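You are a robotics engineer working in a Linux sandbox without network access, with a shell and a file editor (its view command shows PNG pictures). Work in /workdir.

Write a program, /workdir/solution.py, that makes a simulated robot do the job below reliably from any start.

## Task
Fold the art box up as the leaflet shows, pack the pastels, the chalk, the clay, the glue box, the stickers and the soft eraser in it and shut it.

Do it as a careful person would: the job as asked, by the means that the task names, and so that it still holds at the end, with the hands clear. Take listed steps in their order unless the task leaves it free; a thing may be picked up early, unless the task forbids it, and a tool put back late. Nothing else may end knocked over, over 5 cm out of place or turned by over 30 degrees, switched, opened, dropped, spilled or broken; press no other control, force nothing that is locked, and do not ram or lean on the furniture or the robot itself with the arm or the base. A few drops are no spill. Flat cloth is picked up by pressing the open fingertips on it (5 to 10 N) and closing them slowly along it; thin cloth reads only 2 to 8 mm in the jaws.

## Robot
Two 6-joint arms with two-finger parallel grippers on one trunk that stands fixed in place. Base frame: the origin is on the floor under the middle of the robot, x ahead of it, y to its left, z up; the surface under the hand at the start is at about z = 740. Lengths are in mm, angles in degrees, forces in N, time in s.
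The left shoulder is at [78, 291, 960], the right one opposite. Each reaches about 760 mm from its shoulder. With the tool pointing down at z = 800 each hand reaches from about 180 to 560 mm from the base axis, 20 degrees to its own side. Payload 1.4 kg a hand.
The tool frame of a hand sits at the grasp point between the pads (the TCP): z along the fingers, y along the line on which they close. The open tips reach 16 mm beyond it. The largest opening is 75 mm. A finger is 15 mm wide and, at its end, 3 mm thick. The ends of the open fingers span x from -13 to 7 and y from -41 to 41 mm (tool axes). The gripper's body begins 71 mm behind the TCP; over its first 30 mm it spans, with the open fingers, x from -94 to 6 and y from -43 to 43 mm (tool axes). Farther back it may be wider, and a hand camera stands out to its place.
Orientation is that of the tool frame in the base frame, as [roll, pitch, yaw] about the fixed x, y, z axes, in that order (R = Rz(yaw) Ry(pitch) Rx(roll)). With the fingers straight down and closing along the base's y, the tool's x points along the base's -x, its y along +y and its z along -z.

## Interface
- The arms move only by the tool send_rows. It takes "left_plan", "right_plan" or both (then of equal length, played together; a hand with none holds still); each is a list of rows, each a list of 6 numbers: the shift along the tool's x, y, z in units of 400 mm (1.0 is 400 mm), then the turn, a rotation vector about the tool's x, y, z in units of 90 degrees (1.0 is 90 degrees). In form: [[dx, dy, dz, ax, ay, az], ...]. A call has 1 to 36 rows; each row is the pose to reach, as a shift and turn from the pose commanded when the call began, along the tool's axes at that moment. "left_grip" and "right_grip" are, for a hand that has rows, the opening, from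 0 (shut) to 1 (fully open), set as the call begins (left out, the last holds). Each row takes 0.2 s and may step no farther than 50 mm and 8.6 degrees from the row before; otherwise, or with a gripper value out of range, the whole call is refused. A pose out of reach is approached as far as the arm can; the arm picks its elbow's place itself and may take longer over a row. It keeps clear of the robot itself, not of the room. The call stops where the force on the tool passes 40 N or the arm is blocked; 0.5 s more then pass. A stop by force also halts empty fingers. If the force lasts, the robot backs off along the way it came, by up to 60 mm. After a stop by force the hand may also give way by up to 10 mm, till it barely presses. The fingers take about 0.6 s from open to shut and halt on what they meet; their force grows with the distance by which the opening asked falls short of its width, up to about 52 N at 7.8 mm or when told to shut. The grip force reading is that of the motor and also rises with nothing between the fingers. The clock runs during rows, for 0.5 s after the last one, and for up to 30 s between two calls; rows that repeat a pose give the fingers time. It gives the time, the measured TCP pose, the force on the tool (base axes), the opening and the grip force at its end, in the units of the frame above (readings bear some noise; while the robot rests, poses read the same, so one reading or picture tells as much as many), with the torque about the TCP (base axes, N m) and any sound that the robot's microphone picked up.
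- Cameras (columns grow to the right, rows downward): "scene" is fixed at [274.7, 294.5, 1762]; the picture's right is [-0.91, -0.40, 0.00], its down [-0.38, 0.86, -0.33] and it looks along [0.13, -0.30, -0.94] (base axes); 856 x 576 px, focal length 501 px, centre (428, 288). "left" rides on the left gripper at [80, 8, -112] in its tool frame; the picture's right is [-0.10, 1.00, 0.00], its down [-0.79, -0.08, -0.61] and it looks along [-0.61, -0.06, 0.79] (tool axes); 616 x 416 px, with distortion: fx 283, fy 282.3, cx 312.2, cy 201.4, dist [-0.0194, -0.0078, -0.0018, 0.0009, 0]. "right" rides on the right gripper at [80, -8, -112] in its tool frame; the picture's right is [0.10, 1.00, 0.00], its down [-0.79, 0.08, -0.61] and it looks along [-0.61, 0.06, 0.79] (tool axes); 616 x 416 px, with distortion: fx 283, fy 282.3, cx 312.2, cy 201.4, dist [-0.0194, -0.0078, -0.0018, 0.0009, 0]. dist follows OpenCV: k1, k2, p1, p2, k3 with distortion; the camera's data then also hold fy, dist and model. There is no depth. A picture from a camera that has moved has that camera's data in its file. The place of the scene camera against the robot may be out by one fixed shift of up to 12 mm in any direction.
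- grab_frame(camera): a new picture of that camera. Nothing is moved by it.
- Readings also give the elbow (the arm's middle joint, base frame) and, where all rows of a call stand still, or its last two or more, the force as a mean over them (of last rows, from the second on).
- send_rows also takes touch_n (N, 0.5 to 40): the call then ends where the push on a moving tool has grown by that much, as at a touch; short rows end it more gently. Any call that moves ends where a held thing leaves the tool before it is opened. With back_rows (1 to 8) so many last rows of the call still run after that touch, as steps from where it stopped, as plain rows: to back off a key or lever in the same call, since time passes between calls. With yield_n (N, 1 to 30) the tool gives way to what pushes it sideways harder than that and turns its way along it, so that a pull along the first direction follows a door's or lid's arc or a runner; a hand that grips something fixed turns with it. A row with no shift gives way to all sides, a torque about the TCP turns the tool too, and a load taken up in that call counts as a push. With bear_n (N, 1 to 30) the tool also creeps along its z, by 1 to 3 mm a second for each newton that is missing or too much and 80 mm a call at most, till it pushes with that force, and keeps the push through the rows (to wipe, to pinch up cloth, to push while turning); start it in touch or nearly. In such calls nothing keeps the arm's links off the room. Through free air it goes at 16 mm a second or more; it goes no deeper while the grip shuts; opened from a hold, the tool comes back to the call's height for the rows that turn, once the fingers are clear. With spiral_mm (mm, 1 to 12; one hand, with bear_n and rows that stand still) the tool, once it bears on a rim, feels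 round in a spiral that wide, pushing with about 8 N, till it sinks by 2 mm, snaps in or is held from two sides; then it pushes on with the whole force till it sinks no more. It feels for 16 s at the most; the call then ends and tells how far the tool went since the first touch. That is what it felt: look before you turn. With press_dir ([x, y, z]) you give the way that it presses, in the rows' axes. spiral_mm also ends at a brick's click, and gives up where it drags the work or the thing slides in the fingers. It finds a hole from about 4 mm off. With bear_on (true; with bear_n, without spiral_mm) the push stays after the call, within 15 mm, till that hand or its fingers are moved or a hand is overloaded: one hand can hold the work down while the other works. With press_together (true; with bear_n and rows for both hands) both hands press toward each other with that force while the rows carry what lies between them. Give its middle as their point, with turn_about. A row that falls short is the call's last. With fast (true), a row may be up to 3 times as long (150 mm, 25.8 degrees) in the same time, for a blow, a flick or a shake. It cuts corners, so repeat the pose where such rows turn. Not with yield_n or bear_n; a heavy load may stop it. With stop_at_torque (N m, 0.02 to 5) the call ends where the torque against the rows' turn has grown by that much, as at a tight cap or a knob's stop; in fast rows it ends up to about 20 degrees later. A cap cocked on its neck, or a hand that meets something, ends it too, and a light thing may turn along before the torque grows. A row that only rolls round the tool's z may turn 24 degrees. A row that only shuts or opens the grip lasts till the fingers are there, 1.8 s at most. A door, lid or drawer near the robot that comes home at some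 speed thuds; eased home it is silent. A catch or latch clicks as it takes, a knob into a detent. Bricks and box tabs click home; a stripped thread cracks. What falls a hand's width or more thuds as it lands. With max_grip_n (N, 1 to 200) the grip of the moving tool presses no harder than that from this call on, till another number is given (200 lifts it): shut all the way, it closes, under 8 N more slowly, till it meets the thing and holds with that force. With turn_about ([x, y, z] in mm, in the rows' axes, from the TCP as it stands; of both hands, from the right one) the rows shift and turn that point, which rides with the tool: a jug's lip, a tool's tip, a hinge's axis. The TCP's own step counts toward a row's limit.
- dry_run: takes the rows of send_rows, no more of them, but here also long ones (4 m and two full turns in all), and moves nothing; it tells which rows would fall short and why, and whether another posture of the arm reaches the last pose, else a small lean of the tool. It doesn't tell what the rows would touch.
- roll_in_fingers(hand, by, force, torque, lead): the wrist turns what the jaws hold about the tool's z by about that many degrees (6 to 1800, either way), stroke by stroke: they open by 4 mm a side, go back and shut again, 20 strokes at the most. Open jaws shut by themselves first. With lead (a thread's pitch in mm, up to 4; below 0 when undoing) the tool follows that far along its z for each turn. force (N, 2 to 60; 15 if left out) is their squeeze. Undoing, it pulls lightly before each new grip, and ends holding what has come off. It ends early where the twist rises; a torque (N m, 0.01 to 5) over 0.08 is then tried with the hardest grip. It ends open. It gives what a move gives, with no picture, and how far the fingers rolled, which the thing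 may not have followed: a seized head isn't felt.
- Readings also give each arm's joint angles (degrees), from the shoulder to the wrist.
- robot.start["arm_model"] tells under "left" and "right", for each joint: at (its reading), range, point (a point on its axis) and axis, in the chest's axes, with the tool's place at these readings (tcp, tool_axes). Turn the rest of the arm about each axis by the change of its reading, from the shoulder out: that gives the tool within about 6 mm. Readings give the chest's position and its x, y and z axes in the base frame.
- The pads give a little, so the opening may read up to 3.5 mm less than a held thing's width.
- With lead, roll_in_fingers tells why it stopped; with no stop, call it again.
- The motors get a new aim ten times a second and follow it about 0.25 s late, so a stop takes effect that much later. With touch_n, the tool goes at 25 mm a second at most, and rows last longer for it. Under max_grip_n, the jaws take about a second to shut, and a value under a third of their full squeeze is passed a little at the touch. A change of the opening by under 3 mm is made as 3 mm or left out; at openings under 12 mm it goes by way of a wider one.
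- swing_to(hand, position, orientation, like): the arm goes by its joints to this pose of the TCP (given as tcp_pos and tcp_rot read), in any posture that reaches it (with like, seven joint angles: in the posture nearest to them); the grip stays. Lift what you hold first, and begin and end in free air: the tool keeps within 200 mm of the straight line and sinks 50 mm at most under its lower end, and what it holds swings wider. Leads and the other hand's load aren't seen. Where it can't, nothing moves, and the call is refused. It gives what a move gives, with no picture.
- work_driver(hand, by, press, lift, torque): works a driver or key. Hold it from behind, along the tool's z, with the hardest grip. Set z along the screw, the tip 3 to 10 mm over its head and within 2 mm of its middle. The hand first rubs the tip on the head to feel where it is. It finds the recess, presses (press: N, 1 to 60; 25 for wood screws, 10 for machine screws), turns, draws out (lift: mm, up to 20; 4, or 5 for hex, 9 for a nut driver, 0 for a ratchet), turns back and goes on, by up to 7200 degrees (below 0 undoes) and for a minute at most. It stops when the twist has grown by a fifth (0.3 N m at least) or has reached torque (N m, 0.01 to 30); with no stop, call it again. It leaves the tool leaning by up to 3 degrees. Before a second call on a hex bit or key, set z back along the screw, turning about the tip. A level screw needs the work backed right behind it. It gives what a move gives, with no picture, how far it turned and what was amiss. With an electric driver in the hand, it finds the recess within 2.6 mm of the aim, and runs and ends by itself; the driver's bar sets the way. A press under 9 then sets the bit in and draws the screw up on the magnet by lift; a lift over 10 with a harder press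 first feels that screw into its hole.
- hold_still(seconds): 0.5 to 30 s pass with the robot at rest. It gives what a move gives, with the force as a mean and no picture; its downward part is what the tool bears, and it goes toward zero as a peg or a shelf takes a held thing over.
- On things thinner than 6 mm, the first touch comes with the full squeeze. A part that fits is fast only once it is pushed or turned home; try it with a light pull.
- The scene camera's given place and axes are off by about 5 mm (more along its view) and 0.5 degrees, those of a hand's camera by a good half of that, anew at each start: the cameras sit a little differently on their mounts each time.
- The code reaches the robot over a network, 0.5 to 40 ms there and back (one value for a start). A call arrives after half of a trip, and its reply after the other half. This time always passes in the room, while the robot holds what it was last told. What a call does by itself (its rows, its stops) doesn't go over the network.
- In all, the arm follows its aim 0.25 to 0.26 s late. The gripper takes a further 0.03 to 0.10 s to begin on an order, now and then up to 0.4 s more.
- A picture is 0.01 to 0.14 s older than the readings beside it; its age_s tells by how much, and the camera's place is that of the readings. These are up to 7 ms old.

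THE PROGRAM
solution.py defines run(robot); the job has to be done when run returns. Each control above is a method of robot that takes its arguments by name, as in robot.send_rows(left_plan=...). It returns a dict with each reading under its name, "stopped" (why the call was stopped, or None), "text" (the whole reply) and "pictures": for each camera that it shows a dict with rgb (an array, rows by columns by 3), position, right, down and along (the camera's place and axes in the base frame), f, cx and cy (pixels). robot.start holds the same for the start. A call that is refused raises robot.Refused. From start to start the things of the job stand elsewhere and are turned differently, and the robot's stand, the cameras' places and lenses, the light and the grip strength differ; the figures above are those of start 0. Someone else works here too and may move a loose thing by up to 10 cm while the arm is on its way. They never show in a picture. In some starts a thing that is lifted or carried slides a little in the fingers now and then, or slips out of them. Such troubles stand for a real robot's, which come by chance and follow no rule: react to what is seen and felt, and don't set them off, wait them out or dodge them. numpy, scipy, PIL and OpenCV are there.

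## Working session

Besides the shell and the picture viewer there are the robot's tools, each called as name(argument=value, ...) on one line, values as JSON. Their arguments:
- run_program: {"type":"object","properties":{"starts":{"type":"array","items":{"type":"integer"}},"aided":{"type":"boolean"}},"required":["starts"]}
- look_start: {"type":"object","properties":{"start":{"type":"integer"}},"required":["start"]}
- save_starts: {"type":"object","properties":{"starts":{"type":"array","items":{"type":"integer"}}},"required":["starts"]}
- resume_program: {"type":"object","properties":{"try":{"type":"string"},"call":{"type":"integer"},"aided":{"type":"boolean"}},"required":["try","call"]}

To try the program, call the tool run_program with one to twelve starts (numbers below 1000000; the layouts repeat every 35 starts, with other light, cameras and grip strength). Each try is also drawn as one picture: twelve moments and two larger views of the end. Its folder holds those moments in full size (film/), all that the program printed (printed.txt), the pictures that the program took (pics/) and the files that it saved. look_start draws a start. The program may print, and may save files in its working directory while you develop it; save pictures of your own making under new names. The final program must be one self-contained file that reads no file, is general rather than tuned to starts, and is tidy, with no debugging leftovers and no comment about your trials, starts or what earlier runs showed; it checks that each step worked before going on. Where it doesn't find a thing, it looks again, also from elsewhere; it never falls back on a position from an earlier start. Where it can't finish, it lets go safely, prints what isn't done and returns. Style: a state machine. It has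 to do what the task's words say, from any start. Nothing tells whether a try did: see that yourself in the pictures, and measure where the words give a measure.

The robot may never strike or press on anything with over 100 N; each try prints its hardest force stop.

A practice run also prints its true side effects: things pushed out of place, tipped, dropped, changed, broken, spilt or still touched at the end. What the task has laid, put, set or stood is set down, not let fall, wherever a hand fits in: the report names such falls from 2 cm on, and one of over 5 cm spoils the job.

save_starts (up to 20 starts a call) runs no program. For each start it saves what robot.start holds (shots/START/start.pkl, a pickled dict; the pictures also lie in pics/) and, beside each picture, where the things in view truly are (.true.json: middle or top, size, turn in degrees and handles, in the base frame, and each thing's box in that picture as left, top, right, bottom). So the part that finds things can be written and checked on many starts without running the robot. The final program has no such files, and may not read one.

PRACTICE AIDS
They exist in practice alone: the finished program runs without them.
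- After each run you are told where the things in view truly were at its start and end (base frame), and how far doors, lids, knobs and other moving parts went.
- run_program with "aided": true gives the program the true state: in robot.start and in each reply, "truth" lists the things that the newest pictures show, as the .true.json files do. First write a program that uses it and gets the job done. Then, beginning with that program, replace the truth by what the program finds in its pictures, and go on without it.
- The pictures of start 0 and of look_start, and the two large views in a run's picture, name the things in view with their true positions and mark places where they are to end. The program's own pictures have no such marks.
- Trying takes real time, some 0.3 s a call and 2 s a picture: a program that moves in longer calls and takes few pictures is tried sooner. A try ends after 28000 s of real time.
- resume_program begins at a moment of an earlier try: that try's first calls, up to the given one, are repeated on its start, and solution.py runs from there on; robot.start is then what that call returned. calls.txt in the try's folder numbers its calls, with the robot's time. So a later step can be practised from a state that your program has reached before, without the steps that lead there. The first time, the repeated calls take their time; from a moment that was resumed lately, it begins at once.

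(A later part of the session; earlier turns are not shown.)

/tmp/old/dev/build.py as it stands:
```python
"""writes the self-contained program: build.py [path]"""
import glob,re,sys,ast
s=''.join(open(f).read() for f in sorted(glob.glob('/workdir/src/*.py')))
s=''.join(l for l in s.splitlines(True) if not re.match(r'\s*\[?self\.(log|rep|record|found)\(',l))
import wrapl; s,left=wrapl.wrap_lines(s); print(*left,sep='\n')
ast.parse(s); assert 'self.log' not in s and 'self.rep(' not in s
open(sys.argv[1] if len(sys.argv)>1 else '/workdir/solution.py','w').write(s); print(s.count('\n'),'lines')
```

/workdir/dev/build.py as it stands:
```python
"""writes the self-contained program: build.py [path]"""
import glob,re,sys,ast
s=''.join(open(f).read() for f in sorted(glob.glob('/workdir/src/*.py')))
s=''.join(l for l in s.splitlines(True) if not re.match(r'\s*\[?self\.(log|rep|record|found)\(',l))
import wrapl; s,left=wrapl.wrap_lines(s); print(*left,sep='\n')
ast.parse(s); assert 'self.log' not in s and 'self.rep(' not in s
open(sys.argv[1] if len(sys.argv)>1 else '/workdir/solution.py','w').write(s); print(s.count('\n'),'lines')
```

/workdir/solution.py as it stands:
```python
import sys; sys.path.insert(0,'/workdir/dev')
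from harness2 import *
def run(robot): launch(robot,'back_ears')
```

```bash
cd /workdir/dev; python3 build.py; wc -l ../solution.py; cat ../src/j_work.py
```

```text
3011 lines
3011 ../solution.py


# ---------------------------------------------------------------- working on the box

GIVE = 4  # by how much the usual margins may be narrowed where the box has come to lie a little off its planned place


class Worker(Lookout):
    """Plans and does the single moves on the box."""
    hold = None  # the right hand's pose in the box's frame while it holds the front wall
    pressing = False  # whether the left hand holds the floor down
    locked = False  # whether the front wall is locked

    def follow(self, arm, path, opening=None, **options):
        """Moves through steps that are given in the box's frame."""
        self.go({arm: steps(path, self.box.floor)}, {} if opening is None else {arm: opening}, **options)

    def follow_both(self, left_path, right_path, openings=(), **options):
        self.go({self.left: steps(left_path, self.box.floor), self.right: steps(right_path, self.box.floor)}, openings, **options)

    def approach(self, arm, path, opening):
        self.travel(arm, self.box.floor @ steps(path)[0].pose, opening)

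    def lift_off(self, arm, height=60):
        self.go({arm: [up(arm.pose, 5), up(arm.pose, height)]})

    def hold_down(self, arm, path, opening):
        self.approach(arm, path, opening)
        self.follow(arm, path[1], wait=1)
        self.follow(arm, path[2:], stride=5, wait=1)

    def hook(self, arm, path):
        self.approach(arm, path, HOOK_OPENING)
        self.follow(arm, path[1], wait=1)
        self.follow(arm, path[2:4], stride=5, wait=1)
        self.follow(arm, path[4:6], stride=5, wait=1)
        self.follow(arm, path[6:], stride=8, turn=5)

    def settle(self, arm, T):
        """Goes to a pose close by and makes up for the arm's friction; gives the shift that this took."""
        self.go({arm: T}, stride=10, wait=1)
        miss = (T[:3, 3] - arm.pose[:3, 3]) * [1, 1, 0]
        if np.linalg.norm(miss) > 1.5:
            self.go({arm: pose(miss) @ T}, wait=1)
        return pose(miss)

    def drag(self, paths, checks=()):
        """Draws something along the table under the shut fingers of one hand or both.

        It ends early if at one of the steps in checks the fingers have come off.
        """
        for arm in filter(paths.get, (self.right, self.left)):
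            self.grip(arm, 0, 1)
            self.travel(arm, paths[arm][0].pose)
            paths[arm] = steps(paths[arm], self.settle(arm, paths[arm][1].pose))
        self.go({arm: path[2] for arm, path in paths.items()}, stride=5, wait=1)
        [self.rep('poked', arm) for arm in paths]
        for first, last in zip((3, *checks), (*checks, None)):
            if all(arm.pose[2, 3] > arm.goal[2, 3] - 12 for arm in paths):
                self.go({arm: path[first:last] for arm, path in paths.items()}, stride=10, turn=3, wait=2)
                [self.rep('drawn', arm) for arm in paths]
        self.go({arm: [up(arm.pose, 3), up(arm.pose, 40)] for arm in paths}, stride=8)

    def drag_margin(self, arm, poses, force):
        """The joints' margins while a hand draws something through some poses, and as it is lifted off."""
        q = arm.pushing(arm.solve(poses)[0], pull_along(poses, force))
        return np.min([slack_of(q) + 4, arm.trunk_room(q) - 16, arm.solve(up(poses, 40))[1] + 4], 0)

    def best_pokes(self, arm, floors, rows):
        """The poses of a hand that stays on one spot of the card, as far as it can, through some places of the box."""
        def flat_under(spot):
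            return any(abs(self.box[name][2, 2]) > 0.995 and outside(self.box.corners(name)[:, :2], app(self.box.floor, spot)) < -10
                       for name in NAMES)

        best = -np.inf, []
        for spot, stance in itertools.product(filter(flat_under, itertools.product((0, -65, 65), rows, [CARD / 2])), STANCES):
            points = np.array([app(floor, spot) for floor in floors])
            poses = pokes(arm, points, *stance)
            margins = np.minimum(self.drag_margin(arm, poses, 12), self.table.depth(points) - 15)
            if margins[0] > 6:
                margins = np.min([margins] + [self.margin(arm, up(poses, height), 0, skip=['partner']) for height in (0, 40)], 0)
            count = (margins > 6).cumprod().sum()
            worth = 30 * count + margins[:count].min(initial=20) + (abs(spot[1]) - abs(spot[0])) / 12 - abs(stance[0]) / 4
            best = max(best, (worth, poses[:count]), key=lambda pair: pair[0])
        return best[1]

    def plan_drag(self, place):
        """The places through which the box can be drawn toward a place, and the hands' poses.

        The box lags behind the fingers, so they go farther than it is to. One hand alone cannot turn it.
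        """
        here, front, back, lag = self.box.floor, (-115, -55), (113, 175, 230, 280), 0.8
        for goal, rows in ((place, {self.left: back, self.right: front}), (pose(place[:3, 3], here[:3, :3]), {self.right: front + (55,)})):
            travel = max(np.linalg.norm(app(goal, spot) - app(here, spot)) for spot in ([0, -115, 0], [0, 280, 0]))
            parts = np.linspace(0, np.clip(230 / (travel + 1), 0.5, 1 / lag), 9)
            poses = {arm: self.best_pokes(arm, [blend(here, goal, part) for part in parts], rows[arm]) for arm in rows}
            count = min(map(len, poses.values())) if len(rows) > 1 else min(len(poses[self.right]), 4)
            if count > 2:
                return [blend(here, goal, lag * part) for part in parts[:count]], {arm: path[:count] for arm, path in poses.items()}
        raise NoWay('the hands cannot draw the box to its place')

    def drag_box(self, floors, poses, force):
        self.drag({arm: drag_path(path, force) for arm, path in poses.items()})
        self.box, self.pressing = self.box.but(floors[-1]), False
        self.look(2.5 * ON_TABLE)

    def hold_floor(self, place, leeway=(35, 8)):
        """Holds the floor down with the left hand; a box that is too far from its place is drawn there first."""
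        if (gap(self.box.floor, place) > leeway).any():
            self.lift_off(self.left, 70 * self.pressing)
            self.drag_box(*self.plan_drag(place), 10)
            self.rest(self.right)
        if not self.pressing:
            on_top = (opening for opening in (OPEN, 50, 25) if self.table.depth(app(self.box.floor, [-opening / 2 - 4, 84, 0])) > 28)
            self.hold_down(self.left, FLOOR_PRESS, next(on_top, 0))
            self.pressing = True

    def hold_front(self):
        if self.hold is None:
            self.approach(self.right, up(FRONT_HOLD, 55), 28)
            self.follow(self.right, FRONT_HOLD, wait=1)
            self.grip(self.right, 0, max_grip_n=200)
            self.rep('front', self.right)
            if not 5 < self.right.opening < 14:
                raise Trouble('the front wall is not in the jaws')
            self.hold = FRONT_HOLD
        if self.pressing:
            self.lift_off(self.left, 70)
            self.pressing = False

    def release_front(self):
        if self.hold is not None:
            self.grip(self.right, 30)
            self.lift_off(self.right, 55)
            self.hold = None

    def room_for(self, box, fixed_only=False):
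        """The least room round a box."""
        rim = rim_of(box)[::4]
        return min(block.room(rim, 0).min() for block in [TRUNK, self.table] + ([] if fixed_only else self.things()))

    def leeway(self, box):
        """What it is worth that a box leaves room round itself, and over each thing for a hand."""
        rim = rim_of(box)[::4]
        rooms = [block.room(rim * [1, 1, 0] + [0, 0, block.pose[2, 3]], 0).min() for block in self.things()]
        return min(self.room_for(box), 40) / 5 + sum(min(room - 60, 0) / 4 for room in rooms)

    def places(self, wanted=None):
        """The places (worth, pose) for the box: the nearer to the wanted place or to where it is, the better.

        At a wanted place it is let go, so the table has to reach under its back wall, where the lid weighs on it.
        """
        here = self.box.floor
        if self.hold is None:
            shifts = (0, 14, 21, 28) if self.pressing else [0]
            return [(-5 * bool(shift) - shift / 8, pose([shift, 0, 0]) @ here) for shift in shifts]
        grid = itertools.product(range(345, 521, 25), range(-180, 96, 25), range(-38, 46, 8))
        places = [T for T in itertools.starmap(on_table, grid) if self.table.depth(T[:3, 3]) > 70]
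        if wanted is None:
            return [(0, here)] + [(-3 - gap(here, T) @ [0.02, 0.1], T) for T in places]
        return [(self.leeway(self.box.but(T)) - gap(wanted, T) @ [0.1, 0.25] + min(self.table.depth(app(T, [0, 100, 0])) - 35, 0), T)
                for T in [here] + places]

    def best_way(self, arm, ways, places=None, give=0):
        """The best of some ways to do a step: (worth, place for the box, way), or None."""
        partner, options, best = self.other(arm), [], None
        costs, spots = map(np.array, zip(*places or [(0, self.box.floor)]))

        @functools.cache
        def free(k):
            boxes = (self.box.but(blend(self.box.floor, spots[k], part)) for part in (1, 0.7, 0.35))
            return k == 0 or min(self.room_for(box, fixed_only=self.pressing) for box in boxes) > 12 - 3 * give

        for way in ways:
            if self.hold is not None and way.partner is None:
                way = way._replace(partner=[box.floor @ self.hold for box in way.states])
            slack = arm.solve(spots[:, None] @ poses_of(way.path))[1].min(1)
            if way.partner:
                slack = np.minimum(slack, partner.solve(spots[:, None] @ np.array(way.partner))[1].min(1))
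            options += [(way.worth + costs[k], min(slack[k], 12), k, way) for k in np.flatnonzero(slack > 2 - give / 2)]
        options = (option for option in sorted(options, key=lambda option: -option[0] - option[1]) if free(option[2]))
        for worth, margin, k, way in itertools.islice(options, 1500):
            least = max(2 - give, best[0] - worth) if best else 2 - give
            if best and margin <= least:
                break
            postures = arm.solve(spots[k] @ poses_of(way.path))[0]
            others = partner.solve(spots[k] @ np.array(way.partner))[0] if way.partner else [None] * len(postures)
            for box, q, opening, other in list(zip(way.states, postures, way.openings, others))[::-1]:
                box = box.but(spots[k] @ box.floor)
                margin = min(margin, self.room(arm, q, opening, box, other, PANELS))
                if other is not None and margin > least:
                    margin = min(margin, self.room(partner, other, 20, touching=PANELS, skip=[*PANELS, 'partner']))
                if self.hold is not None and margin > least:
                    margin = min(margin, self.room_for(box))
                if margin <= least:
                    break
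            else:
                best = worth + margin, spots[k], way
        return best

    def choose(self, arm, ways, wanted=None):
        """Chooses one of some ways to do a step and a place for the box, and takes the box there."""
        for _ in range(4):
            places = self.places(wanted)
            best = self.best_way(arm, ways, places) or self.best_way(arm, ways, places, GIVE)
            if best is None:
                break
            _, place, way = best
            self.log('plan', round(best[0]), *[(place[:2, 3].round(), round(yaw_of(place)))] * int(gap(place, self.box.floor).max() > 0.1))
            if gap(place, self.box.floor).max() < 0.1:
                return way
            if not self.pressing:
                self.present(place)
                return way
            self.hold_floor(place, leeway=0)
            if self.best_way(arm, [way]):
                return way
        raise NoWay(f'the {arm.name} hand cannot reach its work')

    def present(self, place):
        """Slides the box to a place by its front wall, its back raised off the table."""
        lift = 12 if self.box.angles['back'] < 15 else 3
        self.travel(self.left, pose([330, 380, 960], FRONT_GRIP))
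        self.go({self.right: [floor @ self.hold for floor in (tilted(self.box.floor, lift), tilted(place, lift), place)]},
                turn=5, wait=1)
        self.box = self.box.but(place)
        self.look(back=(-5, 60))

    def slip_over(self, arm, grip):
        self.travel(arm, grip @ pose([0, 0, -FOLD_ENTRY]), FOLD_OPENING)
        self.go({arm: grip}, wait=1)

    def fold(self, arm, panel, ways, dwell=0):
        """Grips a panel, takes the box through the states of one of the ways, and lets go.

        A crease that is folded right over is held there for dwell rows, so that it springs back less.
        """
        way = self.choose(arm, ways)
        grip = inv(way.states[1][panel]) @ way.path[1].pose
        states = [box.but(self.box.floor @ box.floor) for box in way.states[1:-1]]
        if gap(states[0].floor, self.box.floor)[1] > 5:
            self.go({self.right: states[0].floor @ self.hold}, turn=4, wait=1)
            self.box = self.box.but(states[0].floor)
            self.look(IN_HAND, back=(-20, 10))

        def both(states):
            paths = {arm: [box[panel] @ grip for box in states]}
            return paths if self.hold is None else {**paths, self.right: [box.floor @ self.hold for box in states]}

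        self.slip_over(arm, self.box[panel] @ grip)
        self.go(both(states[:1]), {arm: 0}, wait=3, max_grip_n=200)
        self.rep('grip', arm)
        if arm.opening < 1:
            raise Trouble(f'the {panel.replace("_", " ")} is not in the jaws')
        self.go(both(states[1:13]), wait=1 + dwell * (states[12].angles[panel] > 135))
        self.rep('bent', arm)
        self.go(both(states[13:]), wait=1)
        self.box = states[-1]
        self.grip(arm, 12, 2)
        self.grip(arm, 25, 1)
        self.go({arm: arm.goal @ pose([0, 0, -FOLD_ENTRY])})

    def sweep(self, arm, way):
        self.approach(arm, way.path, way.openings[0])
        self.follow(arm, way.path[1], wait=1)
        for opening, stage in itertools.groupby(zip(way.openings[2:], way.path[2:]), key=lambda pair: pair[0]):
            self.follow(arm, [step for _, step in stage], opening, stride=10, wait=0 if opening else 2, max_grip_n=200)
            self.rep(f'swept {opening}', arm)


# ---------------------------------------------------------------- moving things

GRIP_FORCE, DRAW_FORCE, OVER_WALLS = 12, 9, 62
Load = namedtuple('Load', 'name pose size')  # what a hand carries, with its pose in the tool frame


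class Mover(Worker):
    """Picks things up and sets them down."""

    def __init__(self, robot):
        super().__init__(robot)
        self.draws = Counter()  # how often each thing has been drawn

    def thing_margin(self, arm, poses, opening, name):
        """The margins of a hand that works on a thing while the other one rests."""
        partner = self.other(arm)
        return self.margin(arm, poses, opening, other=partner.solve(REST[partner.side])[0], touching=['floor'], skip=[name])

    def plan_move(self, name, targets, block=None):
        """The best arm, grasp and target (worth, pose) for moving a thing; None if there is none."""
        if not targets:
            return None
        block, best = block or self.blocks[name], (-np.inf, None)
        choices, (worths, goals) = grasps(block.size), map(np.array, zip(*targets))
        for arm in (self.left, self.right):
            def margins(poses, openings, height):
                return np.minimum(np.min([self.thing_margin(arm, up(poses, h), openings, name) for h in (0, height / 2, height)], 0), 8)

            picks = margins(block.pose @ np.array([g.pose for g in choices]), [min(g.width + 26, OPEN) for g in choices], 40)
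            for grasp, margin in sorted(zip(choices, picks), key=lambda pair: -pair[0].worth - pair[1]):
                if margin > 2 and grasp.worth + margin + worths.max() + 8 > best[0]:
                    puts = margins(goals @ grasp.held, grasp.width + 8, OVER_WALLS)
                    scores = np.where(puts > 0, grasp.worth + margin + worths + puts, -np.inf)
                    best = max(best, (scores.max(), (arm, grasp, goals[scores.argmax()])), key=lambda pair: pair[0])
        return best[1]

    def can_lift(self, name):
        return self.plan_move(name, [(0, self.blocks[name].pose)]) is not None

    def slides(self, name):
        """The free ways (worth, shifts, arm) along which one of the arms might draw a thing over the table."""
        others = [other.room for key, other in self.blocks.items() if key != name] + [functools.partial(self.box.room, skip=['floor'])]
        outline = self.blocks[name].outline()
        crowding = min([room(outline, 0).min() for room in others] + [self.table.depth(outline).min() - 10])
        for turn, length in itertools.product(range(0, 360, 15), (25, 60, 100, 140, 180)):
            shifts = np.linspace(0, length, 7)[:, None] * Rz(turn)[:, 0]
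            swept = outline + shifts[1:, None]
            rooms = np.min([room(swept, 0) for room in others] + [self.table.depth(swept) - 10], (0, 2))
            steady = min(*handle_on(self.blocks[name], shifts[-1])[1], 12)
            for arm in (self.left, self.right):
                awkward = stretch(arm, swept[-1].mean(0)) / 12 + max(stretch(arm, outline.mean(0)) - 250, 0) / 6
                if rooms.min() > min(10, crowding - 1):
                    yield min(rooms[-1], 40) / 3 + min(rooms.min(), 25) / 3 + 1.5 * steady - awkward - length / 50, shifts, arm

    def plan_draw(self, name, targets, tries):
        """The best way (arm, the thing at its end, the hand's poses) to draw a thing to where it can be picked up.

        The more tries there have been, the more it is left to chance, so that one that failed is not made over again.
        """
        block, fallback, random = self.blocks[name], None, np.random.default_rng(tries)

        def awkward(block):
            return min(stretch(arm, block.pose[:3, 3]) for arm in (self.left, self.right))

        def strain(stance):
            return np.abs(stance) @ [0.17, 0.03, 0.03] + 8 * (abs(stance[0]) > 45)

        @functools.cache
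        def stances(arm):
            toward = unit((arm.kin.base - block.pose[:3, 3]) * [1, 1, 0])
            points = np.outer((-12, 0, 12), toward) + up(block.pose, block.size[2] / 2)[:3, 3]
            margins = self.thing_margin(arm, np.array([pokes(arm, points, *stance) for stance in ALL_STANCES]), 0, name).max(1)
            worths = {stance: min(margin, 20) - strain(stance) for stance, margin in zip(ALL_STANCES, margins) if margin > 0}
            return sorted(worths, key=worths.get)[-25:]

        def ways(arm, shifts):
            toward = unit((arm.kin.base - block.pose[:3, 3]) * [1, 1, 0]) @ block.pose[:3, :2]
            middle, spare = handle_on(block, shifts[-1])
            offsets = [np.clip(part * toward, np.minimum(11 - spare, 0), np.maximum(spare - 11, 0)) for part in (0, 30, -30)]
            for offset, stance in itertools.product(offsets, stances(arm)):
                poses = pokes(arm, app(block.pose, [*middle + offset, block.size[2] / 2]) + shifts, *stance)
                margin = arm.solve(poses)[1].min() > 3 and min(self.drag_margin(arm, poses, DRAW_FORCE).min(), 15)
                margin = margin > 3 and min(self.thing_margin(arm, poses, 0, name).min(), margin)
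                if margin > 3:
                    yield margin - strain(stance) - np.linalg.norm(offset) / 4, poses

        for _, shifts, arm in sorted(self.slides(name), key=lambda slide: random.normal(0, 0.7 * tries) - slide[0])[:60]:
            _, poses = max(ways(arm, shifts), key=lambda way: way[0], default=(0, None))
            end = Block(pose(shifts[-1]) @ block.pose, block.size)
            if poses is not None and self.plan_move(name, targets, end):
                return arm, end, poses
            if poses is not None and awkward(end) < awkward(block) - 35:
                fallback = fallback or (arm, end, poses)
        return fallback

    def relays(self, name, targets):
        """Free places (worth, pose) close by, to which a thing can be shifted so as to be taken on to a target."""
        block = self.blocks[name]
        if not self.can_lift(name):
            return []
        spots = [Block(pose([*block.pose[:2, 3] + shift, TABLE + block.size[2] / 2], Rz(yaw)), block.size)
                 for shift in itertools.product(range(-100, 101, 20), repeat=2) for yaw in range(0, 180, 45)]
        spots = [spot for spot in spots if self.table.depth(spot.pose[:3, 3]) > 35
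                 and min(other.room(spot.outline(), 0).min() for other in [self.box, *self.things(but=name)]) > 15]
        spots.sort(key=lambda spot: max(stretch(arm, spot.pose[:3, 3]) for arm in (self.left, self.right)))
        return [(0, spot.pose @ pose(R=Rz(yaw))) for spot in spots[:20] if self.plan_move(name, targets, spot) for yaw in (0, 180)]

    def hover(self, arm, T, opening):
        """Goes to where the hand's camera sees what lies at a grasp, and takes pictures."""
        poses = np.array([T @ pose([0, 0, -back]) for back in range(120, 39, -20)])
        margins = np.minimum(self.margin(arm, poses, opening), 8)
        if margins.max() < 0:
            return []
        self.travel(arm, poses[margins.argmax()], opening)
        return [self.see(arm.camera), self.see(self.scene)]

    def still_there(self, arm, name, T):
        """Looks at a thing from over a pose, and tells whether it and the others lie as they were thought to."""
        before = self.blocks[name]
        self.rest(self.other(arm))
        views = self.hover(arm, T, OPEN)
        self.find_again(name, views)
        block = self.blocks[name] = self.blocks[name].aligned(before)
        self.log('  pick', name, arm.side, gap(block.pose, before.pose))
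        others_moved = views and self.notice_moves(views)
        return not others_moved and block.size == before.size and (gap(block.pose, before.pose) < [8, 8]).all()

    def check_neighbours(self, name):
        """Looks closely at the things that may have come to lie next to one."""
        for key, block in list(self.blocks.items()):
            if key in THINGS and key != name and not self.box.holds(block) and gap(block.pose, self.blocks[name].pose)[0] < 200:
                self.find_again(key, looks=1)

    def draw(self, name, arm, end, poses):
        before = self.blocks[name]
        if self.still_there(arm, name, poses[0]):
            self.drag({arm: drag_path(pose(self.blocks[name].pose[:3, 3] - before.pose[:3, 3]) @ poses, DRAW_FORCE)}, checks=(4, 6))
            self.blocks[name] = end
            self.find_again(name, self.hover(arm, poses[-1], OPEN))
            self.log('  drawn', name, gap(self.blocks[name].aligned(end).pose, end.pose))

    def grasp(self, name, arm, grasp):
        """Tries to pick a thing up, and tells whether it is in the hand."""
        if not self.still_there(arm, name, self.blocks[name].pose @ grasp.pose):
            return False
        T = self.blocks[name].pose @ grasp.pose
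        self.travel(arm, up(T, 32), min(grasp.width + 26, OPEN))
        self.settle(arm, T)
        self.rep('at ' + name, arm)
        down = arm.pose[2, 3] < T[2, 3] + 7
        if down:
            self.grip(arm, 0, 6, max_grip_n=GRIP_FORCE)
        if down and abs(arm.opening - grasp.width + 1.5) < 5:
            arm.load = Load(name, inv(grasp.held), self.blocks.pop(name).size)
        else:
            self.grip(arm, min(grasp.width + 26, OPEN))
        self.go({arm: [up(T, 15), up(T, 40)]}, stride=10)
        self.rep('lifted', arm)
        if not down:
            self.check_neighbours(name)
        return arm.load is not None

    def riders(self, name):
        """The things that lie on a thing."""
        block = self.blocks[name]
        return [key for key, other in self.blocks.items() if key in THINGS and other.bottom() > block.bottom() + 6
                and block.room(other.outline() * [1, 1, 0] + [0, 0, block.top()], 0).min() < 1]

    def bring_nearer(self, name, targets):
        """Shifts or draws a thing toward where it can be taken to a target; False if there is no way to."""
        relays = self.relays(name, targets)
        if self.plan_move(name, relays):
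            return self.move_thing(name, relays)
        plan = self.plan_draw(name, targets, self.draws[name])
        if plan is not None:
            self.log('draw', name, self.blocks[name].pose[:2, 3].round(), plan[1].pose[:2, 3].round())
            self.draws[name] += 1
            self.draw(name, *plan)
        return plan is not None

    def pick(self, name, targets):
        """Picks a thing up, freeing it and bringing it nearer if need be. Gives arm, grasp and target, or None."""
        for rider in self.riders(name):
            self.park(rider, [self.box])
        for _ in range(8):
            plan = self.plan_move(name, targets)
            if plan is None and not self.bring_nearer(name, targets):
                return None
            if plan is not None and self.grasp(name, *plan[:2]):
                return plan
        raise Trouble(f'the hand does not get hold of the {name}')

    def move_thing(self, name, targets):
        """Takes a thing to one of the targets and looks where it lies; False if there is no way to."""
        plan = self.pick(name, targets)
        if plan is None:
            return False
        arm, grasp, target = plan
        T, size = target @ grasp.held, arm.load.size
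        self.travel(arm, up(T, OVER_WALLS))
        self.settle(arm, up(T, 12))
        self.go({arm: Step(pose((T[:3, 3] - arm.pose[:3, 3]) * [0.5, 0.5, 0]) @ T, (0, 0, -2))}, stride=4, wait=1)
        self.rep('put', arm)
        self.grip(arm, grasp.width + 8)
        arm.load, self.blocks[name] = None, Block(target, size)
        self.go({arm: [up(T, 20), up(T, OVER_WALLS)]}, stride=12)
        self.find_again(name, looks=1)
        self.log('  put', name, gap(self.blocks[name].aligned(Block(target, size)).pose, target))
        return True

    def free_spots(self, name, boxes):
        """The best places (worth, pose) for a thing, clear of these boxes: on the table, or else on another thing."""
        block, found = self.blocks[name], []
        radius, height = np.hypot(*block.size[:2]) / 2, block.size[2] / 2
        spots = np.array(list(itertools.product(range(130, 631, 20), range(-700, 701, 20), [TABLE + height])))
        room = np.min([other.room(spots, radius + 25 * (key == 'table')) for key, other in self.blocks.items() if key != name]
                      + [box.room(spots, radius + 10) for box in boxes] + [self.table.depth(spots) - radius + 5], 0)
        for arm in (self.left, self.right):
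            worth = np.minimum(room, 40) / 4 - np.maximum(stretch(arm, spots), 70) / 10 - np.linalg.norm(spots - block.pose[:3, 3], axis=1) / 60
            worth[room <= 20] = -np.inf
            found += [(worth[k], pose(spots[k], Rz(yaw))) for k in np.argsort(-worth)[:25] if room[k] > 20 for yaw in range(0, 360, 90)]
        for key, base in self.blocks.items():
            if key in THINGS and key != name and base.size[1] >= 30 and base.bottom() < TABLE + 2 and not self.riders(key):
                T = base.pose @ pose([0, 0, base.size[2] / 2 + height])
                if min(box.room(Block(T, block.size).outline() * [1, 1, 0] + [0, 0, TABLE], 0).min() for box in boxes) > 25:
                    found += [(-18 - gap(T, block.pose)[0] / 60, T @ pose(R=Rz(yaw))) for yaw in (0, 180)]
        return found

    def park(self, name, boxes):
        if not self.move_thing(name, self.free_spots(name, boxes)):
            raise Trouble(f'the {name} cannot be moved to a better place')

    def let_go(self, arm):
        """Frees a hand after trouble: what it carries is set down where it is, and it backs away."""
        load, arm.load = arm.load, None
        if load is not None:
            T = arm.pose @ load.pose
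            self.blocks[load.name] = Block(pose([*T[:2, 3], TABLE + load.size[2] / 2], Rz(yaw_of(T))), load.size)
            if arm.opening > 20 and 'left the tool' not in str(self.reply['stopped']):
                with contextlib.suppress(Trouble):
                    self.go({arm: up(arm.pose, self.blocks[load.name].pose[2, 3] - T[2, 3])}, touch_n=6)
        with contextlib.suppress(Trouble):
            self.go({arm: arm.pose}, {arm: min(arm.opening + 20, OPEN)}, wait=3, max_grip_n=200)
        if arm.pose[2, 3] < TABLE + 130:
            ways = np.array([up(arm.pose @ pose([0, 0, -back]), 60 - back) for back in (60, 40, 20, 0)])
            ways = steps(list(ways[np.argsort(-np.minimum(self.margin(arm, ways, arm.opening, touching=()), 10), kind='stable')]))
            try:
                self.go({arm: ways[0]}, stride=12)
            except Trouble:
                for way in ways:
                    with contextlib.suppress(Trouble, self.robot.Refused):
                        self.anchor(arm, arm.command_for(way))
                        break
        return load
```

```bash
cd /workdir; cat src/k_job.py
```

```text
# ---------------------------------------------------------------- the job

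WORK_PLACE, PACKING_PLACE = on_table(408, -50, -20), on_table(380, -20, 10)  # where both arms reach best
NEARLY = np.array([30, 7])  # how near the blank has to be drawn to a place

# what each thing is to lie on, or where it is to lie in the box (x, y, yaw)
PACKING = {'pastels': (-35, 30, 0), 'chalk': 'pastels', 'clay': (-35, -35, 0), 'glue box': (49, 0, 90),
           'stickers': 'glue box', 'soft eraser': 'clay'}

SIDES = dict(near=(0, 110), far=(0, 110))
FRONT_EARS = dict(far_front_ear=(-60, 120), near_front_ear=(-60, 120))
BACK_EARS = dict(near_back_ear=(-60, 120), far_back_ear=(-60, 120))
FRONT = dict(front=(0, 95), top=(0, 90), inner=(0, 100))
LID = dict(back=(0, 92), lid=(0, 95), flap=(-10, 110), near_wing=(0, 110), far_wing=(0, 110))

# For each state: how often it may be entered, the state to go on with after trouble in it, the creases that
# have to be measured again then, and what is left undone if the job ends in it.
State = namedtuple('State', 'patience fallback creases undone')
UNFOLDED, UNSHUT = 'the box is not folded up, nothing is packed and it is not shut', 'the box is not shut'
STATES = {
    'survey': State(4, 'survey', {}, UNFOLDED),
    'plan_work': State(5, 'plan_work', {}, UNFOLDED),
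    'drag_blank': State(14, 'plan_work', {}, UNFOLDED),
    'hook_side': State(5, 'drag_blank', SIDES, UNFOLDED),
    'carry_blank': State(5, 'drag_blank', SIDES, UNFOLDED),
    'raise_sides': State(10, 'raise_sides', SIDES, UNFOLDED),
    'front_ears': State(16, 'front_ears', FRONT_EARS, UNFOLDED),
    'raise_front': State(6, 'front_ears', {'front': (0, 80), **FRONT_EARS}, UNFOLDED),
    'roll_front': State(4, 'roll_front', FRONT, UNFOLDED),
    'lock_front': State(4, 'roll_front', FRONT, UNFOLDED),
    'back_ears': State(10, 'back_ears', BACK_EARS, UNFOLDED),
    'raise_lid': State(4, 'raise_lid', LID, UNFOLDED),
    'fold_wings': State(20, 'fold_wings', LID, UNFOLDED),
    'fold_flap': State(8, 'fold_flap', LID, UNFOLDED),
    'set_box': State(9, 'set_box', LID, UNSHUT),
    'pack': State(28, 'pack', {}, UNSHUT),
    'lower_lid': State(6, 'fold_wings', LID, UNSHUT),
    'tuck_flap': State(4, 'check_lid', LID, UNSHUT),
    'press_lid': State(4, 'check_lid', LID, UNSHUT),
    'check_lid': State(10, 'check_lid', LID, UNSHUT),
    'recover': State(20, None, {}, None),
}


class Job(Mover):
    """The job as a state machine: each state is a method that gives the name of the next."""
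    stops = None  # the places to which the blank is still to be drawn; it is hooked at the last
    place = along = None  # where the tray is made, and where its front wall is hooked
    box_set = False  # whether the box is in its best place for the things as they lie
    filled = False  # whether all things are packed
    closing = None  # the left hand's path for shutting the lid

    def __init__(self, robot):
        super().__init__(robot)
        self.visits, self.working = Counter(), 'survey'

    def step(self, state):
        """Runs a state and gives the next one, or None at the end."""
        self.visits[state] += 1
        self.working = self.working if state == 'recover' else state
        if self.visits[state] > STATES[state].patience:
            return self.give_up()
        try:
            return getattr(self, state)()
        except Exception as trouble:
            print(f'{state}: {trouble}')
            return 'recover'

    def free_hands(self):
        self.hold, self.pressing = None, False
        loads = [self.let_go(arm) for arm in (self.right, self.left)]
        for arm in (self.right, self.left, self.right):
            with contextlib.suppress(NoWay):
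                self.rest(arm)
        return [load.name for load in loads if load]

    def recover(self):
        """Frees the hands after trouble and looks how things stand."""
        state, dropped = STATES[self.working], self.free_hands()
        if self.working == 'survey':
            self.reset(1)
            return 'survey'
        try:
            self.look(2.5 * ON_TABLE, **state.creases)
        except Lost:
            self.seek_box()
            self.look(2.5 * ON_TABLE, **state.creases)
        if state.creases:
            self.inspect(self.left if self.locked else self.right, **state.creases)
        for name in dropped:
            self.find_again(name, looks=2)
        return state.fallback

    def give_up(self):
            self.free_hands()
        print(f'Not done: {STATES[self.working].undone}.')
        if STATES[self.working].undone == UNSHUT and self.unpacked():
            print(f'Not packed: {", ".join(self.unpacked())}.')

    def in_the_way(self, floors, margin=14):
        """The things that the box would meet in these places."""
        rim = rim_of(placed(self.box))[::3]
        rim = np.vstack([app(floor, rim) for floor in floors])
        return [name for name in THINGS if name in self.blocks and self.blocks[name].room(rim, 0).min() < margin]

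    def passing(self, stops):
        """The places through which the blank passes on its way by some stops."""
        return [blend(a, b, part) for a, b in zip([self.box.floor] + stops, stops) for part in np.linspace(0, 1, 7)[1:]]

    def can_drag(self, stops):
        there = copy.copy(self)
        with contextlib.suppress(NoWay):
            for stop in stops:
                for _ in range(3):
                    if (gap(there.box.floor, stop) > NEARLY).any():
                        there.box = there.box.but(there.plan_drag(stop)[0][-1])
            return (gap(there.box.floor, stops[-1]) <= NEARLY).all()
        return False

    def plan_stops(self, start):
        """The stops on the blank's way to where it is hooked, with a detour if that spares moving a thing."""
        here, rim = self.box.floor, rim_of(placed(self.box))[::3]
        detours = [pose(blend(here, start, 0.5)[:3, 3] + [x, y, 0], blend(here, start, turn)[:3, :3])
                   for x, y in itertools.product(range(-100, 101, 25), range(-120, 121, 40)) for turn in (0.25, 0.5, 0.75, 1)]
        detours = [T for T in detours if self.table.depth(app(T, [0, 50, 0])) > 50 and self.table.room(app(T, rim), 0).min() > 10]

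        def cost(stops):
            met = [self.blocks[name] for margin in (5, 22) for name in self.in_the_way(self.passing(stops), margin)]
            bother = sum(60 + min(stretch(arm, block.pose[:3, 3]) for arm in (self.left, self.right)) for block in met)
            return bother + sum(120 + gap(a, b) @ [1, 3] for a, b in zip([here] + stops, stops))

        routes = sorted([[start]] + [[T, start] for T in detours], key=cost)
        return next((stops for stops in routes[:8] if len(stops) == 1 or self.can_drag(stops)), [start])

    def work_places(self, along):
        """The places (worth, pose, things in the way, along) for making the tray, with its front hooked at along."""
        table, choices = self.table, tray_ways(along)
        places = np.array([on_table(*p) for p in itertools.product(range(370, 476, 15), range(-194, 63, 16), range(-40, 1, 5))])
        slack = self.left.solve(places[:, None] @ np.array(carry_path(np.eye(4), np.eye(4))))[1].min(1)
        for ways in choices:
            places, slack = places[slack > 2], slack[slack > 2]
            slack = np.minimum(slack, np.max([self.right.solve(places[:, None] @ poses_of(way.path))[1].min(1) for way in ways], 0))
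        rim = rim_of(placed(self.box))[::3]
        for place, worth in zip(places[slack > 2], np.minimum(slack[slack > 2], 7)):
            dragged = np.vstack([app(blend(self.box.floor, place, part), rim) for part in (0.25, 0.5, 0.75, 1)])
            room = min(table.room(dragged[-len(rim):], -10).min(),
                       table.depth(app(place, [(-10, -87, 0), (-10, 87, 0), (along - 20, -215, 0)])).min())
            overhang = max(-table.depth(app(place, [(-101, -87, 0), (-101, 87, 0)])).min(), 0)
            if room > 12:
                rooms = {name: block.room(dragged, 0).min() for name, block in self.blocks.items() if name in THINGS}
                crowded = {name for name in rooms if rooms[name] < 22}.union(self.cramping(place, along))
                room = min([room, 36] + [rooms[name] for name in rooms if name not in crowded])
                tight = max(270 - app(place, [-101, -87, 0])[0], 0) + max(45 - table.depth(app(place, [0, 84, 0])), 0) / 2
                worth += room / 6 - overhang / 10 - tight / 2 - along / 30 - gap(place, WORK_PLACE) @ [0.04, 0.2] - 4 * len(crowded)
                yield worth, place, crowded, along

    def cramping(self, place, along):
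        """The things that would be in the right hand's way as it makes the tray at a place."""
        low = low_sweep(along)
        return [name for name in THINGS if name in self.blocks and self.blocks[name].room(app(place, low[:, :3]), low[:, 3]).min() < 14]

    def plan_work(self):
        """Chooses where the blank is to be hooked and where the tray is to be made, and clears that place."""
        for arm in (self.left, self.right):
            self.rest(arm)
            self.grip(arm, OPEN)
        places = sorted((option for along in FRONT_HOOKS for option in self.work_places(along)), key=lambda option: -option[0])
        for _, self.place, crowded, self.along in places[:120]:
            cleared = copy.copy(self)
            cleared.box = self.box.but(self.place)
            cleared.blocks = {name: block for name, block in self.blocks.items() if name not in crowded}
            if all(cleared.best_way(self.right, ways) for ways in tray_ways(self.along)[::-1]):
                ease, start = max(cleared.hooking_places(), key=lambda pair: pair[0])
                if ease > -np.inf:
                    self.stops = self.plan_stops(start)
                    names = [name for name in THINGS if name in self.in_the_way(self.passing(self.stops), 22) + self.in_the_way([self.place], 10) + self.cramping(self.place, self.along)]
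                    self.log('work', self.place[:2, 3], round(yaw_of(self.place)), [(*T[:2, 3].round().astype(int).tolist(), round(yaw_of(T))) for T in self.stops], crowded, names, self.along)
                    self.clear_away(names)
                    return 'drag_blank'
        raise Trouble('there is no room to fold the box')

    def clear_away(self, names, floors=()):
        """Puts things aside, out of the box's way through these places and to its work place."""
        floors = [self.box.floor, *floors, *self.passing(self.stops), self.place, self.place @ pose([0, -70, 0])]
        boxes = [self.box.but(floor) for floor in floors]
        while names:
            name, *names = sorted(names, key=lambda name: not self.plan_move(name, self.free_spots(name, boxes)))
            self.park(name, boxes)

    def off_edge(self, point, margin):
        """Whether a fingertip that hooks card at a point comes down well on the table or else well beside it."""
        return abs(self.table.depth(point) - 5) > margin

    def hooking(self, floor, margin, give=0):
        """How easily the hands can take the blank up at a place and carry it to the work place; -inf if not at all."""
        there = copy.copy(self)
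        there.box = self.box.but(floor)
        if (self.off_edge(app(floor, SIDE_EDGE[:3, 3]), margin) and there.room_for(there.box) > -8 - give
                and there.margin(self.left, carry_path(floor, self.place), 20, skip=[*PANELS, 'partner']).min() > 2 - give):
            return (there.best_way(self.right, far_press_ways(), give=give) or [-np.inf])[0]
        return -np.inf

    def hooking_places(self):
        """The places (worth, pose) for hooking the blank: near the work place, with room for its lid to swing."""
        rim = rim_of(placed(self.box))
        for shift, turn in itertools.product(range(-36, 49, 12), (0, 5, 10)):
            floor = pose(shift * self.table.pose[:3, 0]) @ self.place @ pose([0, 0, 0], Rz(turn))
            tight = max(55 - self.table.room(app(floor, rim), 0).min(), 0)
            yield self.hooking(floor, 23) - abs(shift) / 8 - turn / 4 - tight / 6, floor

    def creased(self):
        """Whether both sides stand far enough off the table for a finger to raise them."""
        return self.box.angles['far'] > 8 and self.box.angles['near'] > 40

    def drag_blank(self):
        """Draws the flat blank to where it is to be hooked."""
        for arm in (self.left, self.right):
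            self.rest(arm)
        self.look(2.5 * ON_TABLE)
        if self.creased():
            return 'raise_sides'
        miss = gap(self.box.floor, self.stops[-1])
        if (miss < NEARLY).all():
            give = GIVE * ((miss < NEARLY / 4).all() or self.visits['drag_blank'] > 5)  # drawing it on would gain little
            if self.hooking(self.box.floor, 11, give) > -np.inf:
                self.stops = self.stops[-1:]
                return 'hook_side'
            if self.hooking(self.stops[-1], 11, GIVE) == -np.inf:
                return 'plan_work'
        if len(self.stops) > 1 and (gap(self.box.floor, self.stops[0]) < NEARLY).all():
            self.stops.pop(0)
        floors, poses = self.plan_drag(self.stops[0])
        self.log('drag', len(floors), len(poses), floors[-1][:2, 3].round(), round(yaw_of(floors[-1])))
        if self.in_the_way(floors[1:], 5):
            self.clear_away(self.in_the_way(floors[1:], 5), floors)
        else:
            self.drag_box(floors, poses, min(7 + self.visits['drag_blank'], 12))
        return 'drag_blank'

    def hook_side(self):
        """The right hand holds the far side down; the left turns the blank up by the near side, which creases both."""
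        left, right = self.left, self.right
        self.hold_down(right, self.choose(right, far_press_ways()).path, 0)
        if self.box.angles['near'] < 50:
            self.hook(left, SIDE_HOOK)
            self.go({left: left.pose @ CENTRING}, {left: 0}, stride=5, wait=4, max_grip_n=200)
        else:
            self.slip_over(left, self.box['near'] @ SIDE_GRIP)
            self.grip(left, 0, max_grip_n=200)
            self.follow(left, [Box(about_far(turn), {'near': angle})['near'] @ SIDE_GRIP for turn, angle in ((10, 48), (23, 26))], stride=10)
        self.rep('side', left)
        if left.opening < 1:
            raise Trouble('the near side is not in the jaws')
        grip = inv(self.box.floor) @ left.pose
        self.follow(left, [turned_up(grip, turn) for turn in (7, 14, 21, 27)], wait=1)
        self.follow(left, [turned_up(grip, turn) for turn in (21, 14, 9)])
        self.lift_off(right, 30)
        flat = self.box.but(far=22, near=25)
        self.box = flat.but(flat.floor @ about_far(30))
        self.rest(right)
        self.box = flat
        return 'carry_blank'

    def carry_blank(self):
        """Sets the blank down in its place and folds the near side over."""
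        left, ends = self.left, (self.box.floor, self.place @ pose([-9, 0, 0]))
< truncated lines 270-283 >
...return 'raise_sides' if self.creased() else 'drag_blank'

    def hold_tray(self):
        """Holds the floor down, after putting aside any thing that has been moved into the way."""
        names = list(self.strays.intersection(self.cramping(self.place, self.along) + self.in_the_way([self.place], 10)))
        self.strays = frozenset()
        if names:
            self.free_hands()
            self.clear_away(names)
        self.hold_floor(self.place)

    def raise_sides(self):
        self.hold_tray()
        side = next((side for side in ('far', 'near') if self.box.angles[side] < 80), None)
        if side is None:
            return 'front_ears'
        way, back = side_push_paths(self.box, side)
        self.approach(self.right, way, 40)
        self.follow(self.right, way[1], wait=1)
        self.follow(self.right, way[2:], stride=8, wait=2)
        self.follow(self.right, back, stride=8)
        self.box = self.box.but(**{side: 89, side + '_front_ear': -38, side + '_back_ear': -38})
        self.inspect(self.right, **{side: (20, 110), side + '_front_ear': (-60, 10)})
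        return 'raise_sides'

    def front_ears(self):
        self.hold_tray()
        ear = next((ear for ear in ('far_front_ear', 'near_front_ear') if self.box.angles[ear] < 72), None)
        if ear is None:
            return 'raise_front'
        self.fold(self.right, ear, ear_ways(self.box, ear), dwell=30)
        self.inspect(self.right, **{ear: (-40, self.box.angles[ear] + 5)})
        return 'front_ears'

    def raise_front(self):
        self.hold_tray()
        paths = [front_hook_path(along) for along in sorted((-30, *FRONT_HOOKS), key=lambda along: abs(along - self.along))
                 if self.off_edge(app(self.box.floor, [along - 5, -203, 0]), 12)]
        paths = [path for path in paths if self.margin(self.right, self.box.floor @ poses_of(path), HOOK_OPENING).min() > 0]
        path = paths[(self.visits['raise_front'] - 1) % len(paths)] if paths else front_hook_path(self.along)
        self.hook(self.right, path)
        self.follow(self.right, [pose(shift) @ path[-1].pose for shift in ([0, -25, 0], [0, -50, 40])], stride=10)
        self.box = self.box.but(front=44)
        self.inspect(self.right, front=(0, 80))
        if self.box.angles['front'] > 25:
            return 'roll_front'
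        self.inspect(self.right, **FRONT_EARS)
        return 'front_ears'

    def roll_front(self):
        self.hold_tray()
        right, paths = self.right, roll_paths(self.box)
        self.approach(right, paths[0][0], 60)
        self.follow(right, paths[0][0][1])
        self.follow(right, paths[0][0][2:], stride=10)
        for path, opening in paths[1:]:
            self.follow(right, path, opening, stride=8)
        return 'lock_front'

    def press_wall(self, y, force):
        """Presses on top of the doubled wall with the shut fingers."""
        self.follow(self.right, clamp_step(-10, y=y), 0, wait=3)
        self.follow(self.right, [clamp_step(-2, 0, push, y) for push in (4, force)], stride=8, wait=2)
        self.rep('pressed', self.right)
        self.follow(self.right, [clamp_step(-2, y=y), clamp_step(-10, y=y)])

    def lock_front(self):
        """Squeezes the inner wall upright, so that its tabs find their slots, and presses them home.

        They click a little before they are right down, so a second press comes over the inner wall itself.
        """
        right, self.heard = self.right, ''
        self.follow(right, [clamp_step(29, -13, 3, -78), clamp_step(29, -5, 3, -81)], 0, turn=2, wait=2, max_grip_n=200)
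        if not 6 < right.opening < 14:
            raise Trouble('the inner wall has not rolled over')
        self.follow(right, clamp_step(29), 0, turn=3, wait=4, max_grip_n=6)
        self.follow(right, clamp_step(36, 0, 14), stride=6, wait=1)
        self.rep('slid', right)
        y = app(inv(self.box.floor) @ right.pose, TIP)[1] + 1
        self.follow(right, clamp_step(36, 0, 8), 16, wait=4, max_grip_n=200)
        self.follow(right, [clamp_step(30, y=y - 1), clamp_step(-12, y=y)], wait=1)
        self.press_wall(y, 25)
        self.press_wall(y + 4, 25)
        if self.heard.count('click') < 2:
            self.press_wall(y + 4, 32)
        self.follow(right, clamp_step(-50, y=y + 4))
        self.box = self.box.but(front=90, top=90, inner=90, near=90, far=90, near_front_ear=90, far_front_ear=90)
        if 'click' not in self.heard:
            raise Trouble('the tabs have not clicked home')
        self.locked = True
        return 'back_ears'

    def back_ears(self):
        self.hold_front()
        ear = next((ear for ear in ('near_back_ear', 'far_back_ear') if self.box.angles[ear] < 75), None)
        if ear is None:
            return 'raise_lid'
        self.sweep(self.left, self.choose(self.left, sweep_ways(self.box, ear)))
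        self.box = self.box.but(**{ear: 92})
        self.inspect(self.left, **{ear: (-40, 120)})
        return 'back_ears'

    def raise_lid(self):
        """Creases the back wall; the box is tilted for that if the flap lies on the table."""
        self.hold_front()
        box = placed(self.box)
        start = box if box.angles['flap'] > 40 else box.but(tilted(box.floor, 14), back=-3)
        courses = [(-abs(flap) / 10, course(start, dict(back=92, flap=flap), dict(back=30, flap=0), box.floor))
                   for flap in (0, -10, 10)]
        self.fold(self.left, 'flap', [fold_way('flap', grip, *c) for grip in FLAP_GRIPS for c in courses])
        self.inspect(self.left, back=(0, 60))
        return 'fold_wings' if self.box.angles['back'] > 15 else 'raise_lid'

    def fold_wings(self):
        self.hold_front()
        wing = next((wing for wing in ('near_wing', 'far_wing') if self.box.angles[wing] < 81), None)
        if wing is None:
            return 'fold_flap'
        box, way = placed(self.box), 1 if wing == 'far_wing' else -1
        grips = [pinch(36, 48 * way, slant * way, camera) for slant in (45, 60, 80) for camera in (1, -1)]
        courses = [(end / 10 - 6 * (end < 157) - abs(last - 40) / 10,
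                    course(box, {'back': last, 'flap': -12 * (end > 150), wing: end}, {'back': 30, 'flap': 0, wing: let_go_at(end)}))
                   for last in (25, 47, 70) for end in ((157, 110, 90) if box.angles[wing] < 40 else (157, 152))]
        self.fold(self.left, wing, [fold_way(wing, grip, *c) for grip in grips for c in courses], dwell=30)
        self.inspect(self.left, back=(0, 60), **{wing: (0, 110)})
        return 'fold_wings'

    def fold_flap(self):
        self.hold_front()
        courses = [((end - 150) / 3 + last / 10, course(placed(self.box), dict(back=last, flap=end), dict(back=30, flap=let_go_at(end))))
                   for end in (150, 140, 130, 120) for last in (10, 20, 35)]
        self.fold(self.left, 'flap', [fold_way('flap', grip, *c) for grip in FLAP_GRIPS for c in courses])
        self.inspect(self.left, back=(0, 60), flap=(0, 110))
        return 'set_box' if self.box.angles['flap'] > 55 else 'fold_flap'

    def set_box(self):
        """Slides the box, with what is in it, to where both hands reach into it and it can be shut."""
        if self.filled:
            return 'lower_lid'
        self.rest(self.left)
        self.hold_front()
        back = inv(self.box.floor)
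        contents = {name: self.blocks.pop(name) for name in THINGS if name in self.blocks and self.box.holds(self.blocks[name])}
        try:
            self.choose(self.left, closing_ways(self.box), PACKING_PLACE)
        finally:
            self.blocks.update({name: Block(self.box.floor @ back @ block.pose, block.size) for name, block in contents.items()})
        self.box_set = True
        return 'pack'

    def slots(self, name, spare=False):
        """The places (worth, pose) in the box for a thing: its own, or else (and with spare) any that is free."""
        block, slot, floor = self.blocks[name], PACKING[name], self.box.floor @ pose([0, 0, CARD / 2])
        others = {key: other for key, other in self.blocks.items() if key != name and key in THINGS}
        tops = {key: other.pose @ pose([0, 0, other.size[2] / 2]) for key, other in others.items()
                if self.packed(key) and lies_flat(other, self.things(but=key))}
        own = [tops[slot]] if slot in tops else [] if slot in THINGS else [floor @ pose([*slot[:2], 0], Rz(slot[2]))]
        grid = itertools.product(range(-70, 71, 10), range(-50, 61, 10), (0, 90))
        anywhere = [*tops.values(), *(floor @ pose([x, y, 0], Rz(yaw)) for x, y, yaw in grid)]
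        for bases, clearance in (([] if spare else own, 3), (anywhere, 12), (anywhere, 3)):
            laid = [Block(base @ pose([0, 0, block.size[2] / 2]), block.size) for base in bases]
            free = [spot.pose for spot in laid if self.inside(spot, 4) and all(
                other.room(spot.outline(), 0).min() > (3 if other.top() < spot.bottom() + 2 else clearance) for other in others.values())]
            if free:
                break
        return [(-sum(gap(T, base)[0] for base in own) / 10, T @ pose(R=Rz(yaw)))
                for T in free[::len(free) // 30 + 1] for yaw in range(0, 360, 90 if name == 'stickers' else 180)]

    def inside(self, block, margin=0):
        """Whether a thing lies in the box, under its rim and clear of where the wings and the flap go.

        With a margin it is clear of the back ears, too.
        """
        corners = app(inv(self.box.floor), block.corners())
        return ((corners > [margin - 94, margin - 74, -5]) & (corners < [94 - margin, 87 - 3 * margin, 49])).all()

    def packed(self, name):
        """Whether a thing is in the box; one that lies aslant has to be well down in it."""
        block = self.blocks.get(name)
        return block is not None and self.inside(block) and (lies_flat(block, self.things(but=name)) or block.top() < TABLE + 36)

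    def unpacked(self):
        return [] if self.filled else [name for name in PACKING if not self.packed(name)]

    def pack(self):
        """Packs one thing: if there is one, one that can be picked up as it lies."""
        self.release_front()
        self.look()
        for name in THINGS.keys() - self.blocks.keys():
            with contextlib.suppress(Trouble):
                self.find_again(name)
        names = [name for name in self.unpacked() if name in self.blocks]
        if not self.unpacked():
            self.filled, self.blocks = True, {'table': self.table}
            return 'lower_lid'
        if not names:
            return self.give_up()
        ready = [name for name in names if PACKING[name] not in names]
        options = [(name, self.slots(name)) for name in ready]
        if not any(self.plan_move(*option) for option in options):
            if not self.box_set and self.visits['set_box'] < 5 and any(map(self.can_lift, ready)):
                return 'set_box'
            options += [(name, self.slots(name, spare=True)) for name in ready]
        self.box_set = False
        for name, slots in sorted(options, key=lambda option: not self.plan_move(*option)):
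            if self.move_thing(name, slots):
                return 'pack'
        self.park(names[self.visits['pack'] % len(names)], [self.box, self.box.but(PACKING_PLACE)])
        return 'pack'

    def lower_lid(self):
        """Pushes the lid over till its wings are in the box and its flap lies on the right hand's inner finger."""
        left, right, raised = self.left, self.right, 2 + len(LID_RAISING)
        self.rest(left)
        self.hold_front()
        self.inspect(left, back=(0, 60))
        if self.box.angles['back'] < 15:
            return 'raise_lid'
        self.closing = path = self.choose(left, closing_ways(self.box)).path
        self.approach(left, path, 0)
        self.follow(left, path[1], wait=1)
        self.follow(left, path[2:raised], stride=12, wait=20)
        self.grip(right, HORN_OPENING)
        self.hold, horn = None, horn_step(HORN_LEANS[0], 8, 1.5, 5)
        self.follow(right, [clamp_step(12), horn_step(HORN_LEANS[0], 6), horn], stride=8, wait=1)
        self.follow_both(path[raised:raised + len(LID_LOWERING)], horn, stride=8, wait=1)
        self.box = self.box.but(back=90, lid=62)
        self.look(back=(60, 92), lid=(20, 95))
        if self.box.angles['lid'] < 54:
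            raise Trouble('the lid does not come down')
        return 'tuck_flap'

    def tuck_flap(self):
        """Stands the shoehorn up, so that the flap slides down it into the box as the lid is pushed on."""
        self.follow(self.right, [horn_step(lean) for lean in HORN_LEANS], turn=4, wait=1)
        self.follow(self.left, self.closing[-1 - len(LID_TUCKING):-1], stride=5, wait=2)
        self.box = self.box.but(lid=82, flap=100)
        self.look(lid=(45, 95))
        self.rep('tucked', self.left)
        if self.box.angles['lid'] < 74:
            raise Trouble('the flap does not go in')
        return 'press_lid'

    def press_lid(self):
        """Draws the shoehorn out and presses the lid home."""
        left, (far, steep) = self.left, HORN_LEANS
        T, out = inv(self.box.floor) @ left.pose, horn_step(far).pose
        home = up(T, 55 - app(T, TIP)[2])
        self.follow_both(Step(up(T, -8), (0, 0, -7)), [horn_step((far + steep) / 2), out, out @ pose([0, 0, -35])],
                         {self.right: HORN_OPENING + 5}, stride=8, turn=6)
        self.rep('out', left)
        self.follow(left, Step(home, (0, 0, -9)), stride=6, wait=25)
        self.rep('pressed', left)
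        self.box = self.box.but(lid=90, flap=90)
        self.follow(left, [home, up(home, 15)], stride=3)
        self.lift_off(left)
        return 'check_lid'

    def check_lid(self):
        """Looks whether the lid stays shut with the hands clear, and presses it again if it stands ajar."""
        self.inspect((self.left, self.right)[self.visits['check_lid'] % 2], back=(0, 92), lid=(0, 100))
        for arm in (self.right, self.left):
            self.rest(arm)
        self.box = seek_open_lid(self.box, self.views + [self.see(self.scene)])
        ajar = 180 - self.box.angles['back'] - self.box.angles['lid']
        if ajar < 4:
            print('The box is folded up, packed and shut.')
            return None
        if ajar > 17:
            self.inspect(self.left, **LID)
            return 'fold_wings'
        spot = app(self.box.but(back=88, lid=94)['lid'], [130, 0, -CARD / 2])
        options = [(arm, pokes(arm, [spot], *stance)[0]) for stance in STANCES for arm in (self.left, self.right)]
        arm, T = max(options, key=lambda option: min(self.margin(option[0], [option[1], up(option[1], 60)], 0).min(), 10))
        self.travel(arm, up(T, 60), 0)
        self.go({arm: [up(T, 30), T, Step(T, 12 * DOWN)]}, stride=5, wait=25)
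        self.go({arm: [T, up(T, 15), up(T, 60)]}, stride=3)
        return 'check_lid'


def run(robot):
    job, state = Job(robot), 'survey'
    while state:
        state = job.step(state)
```

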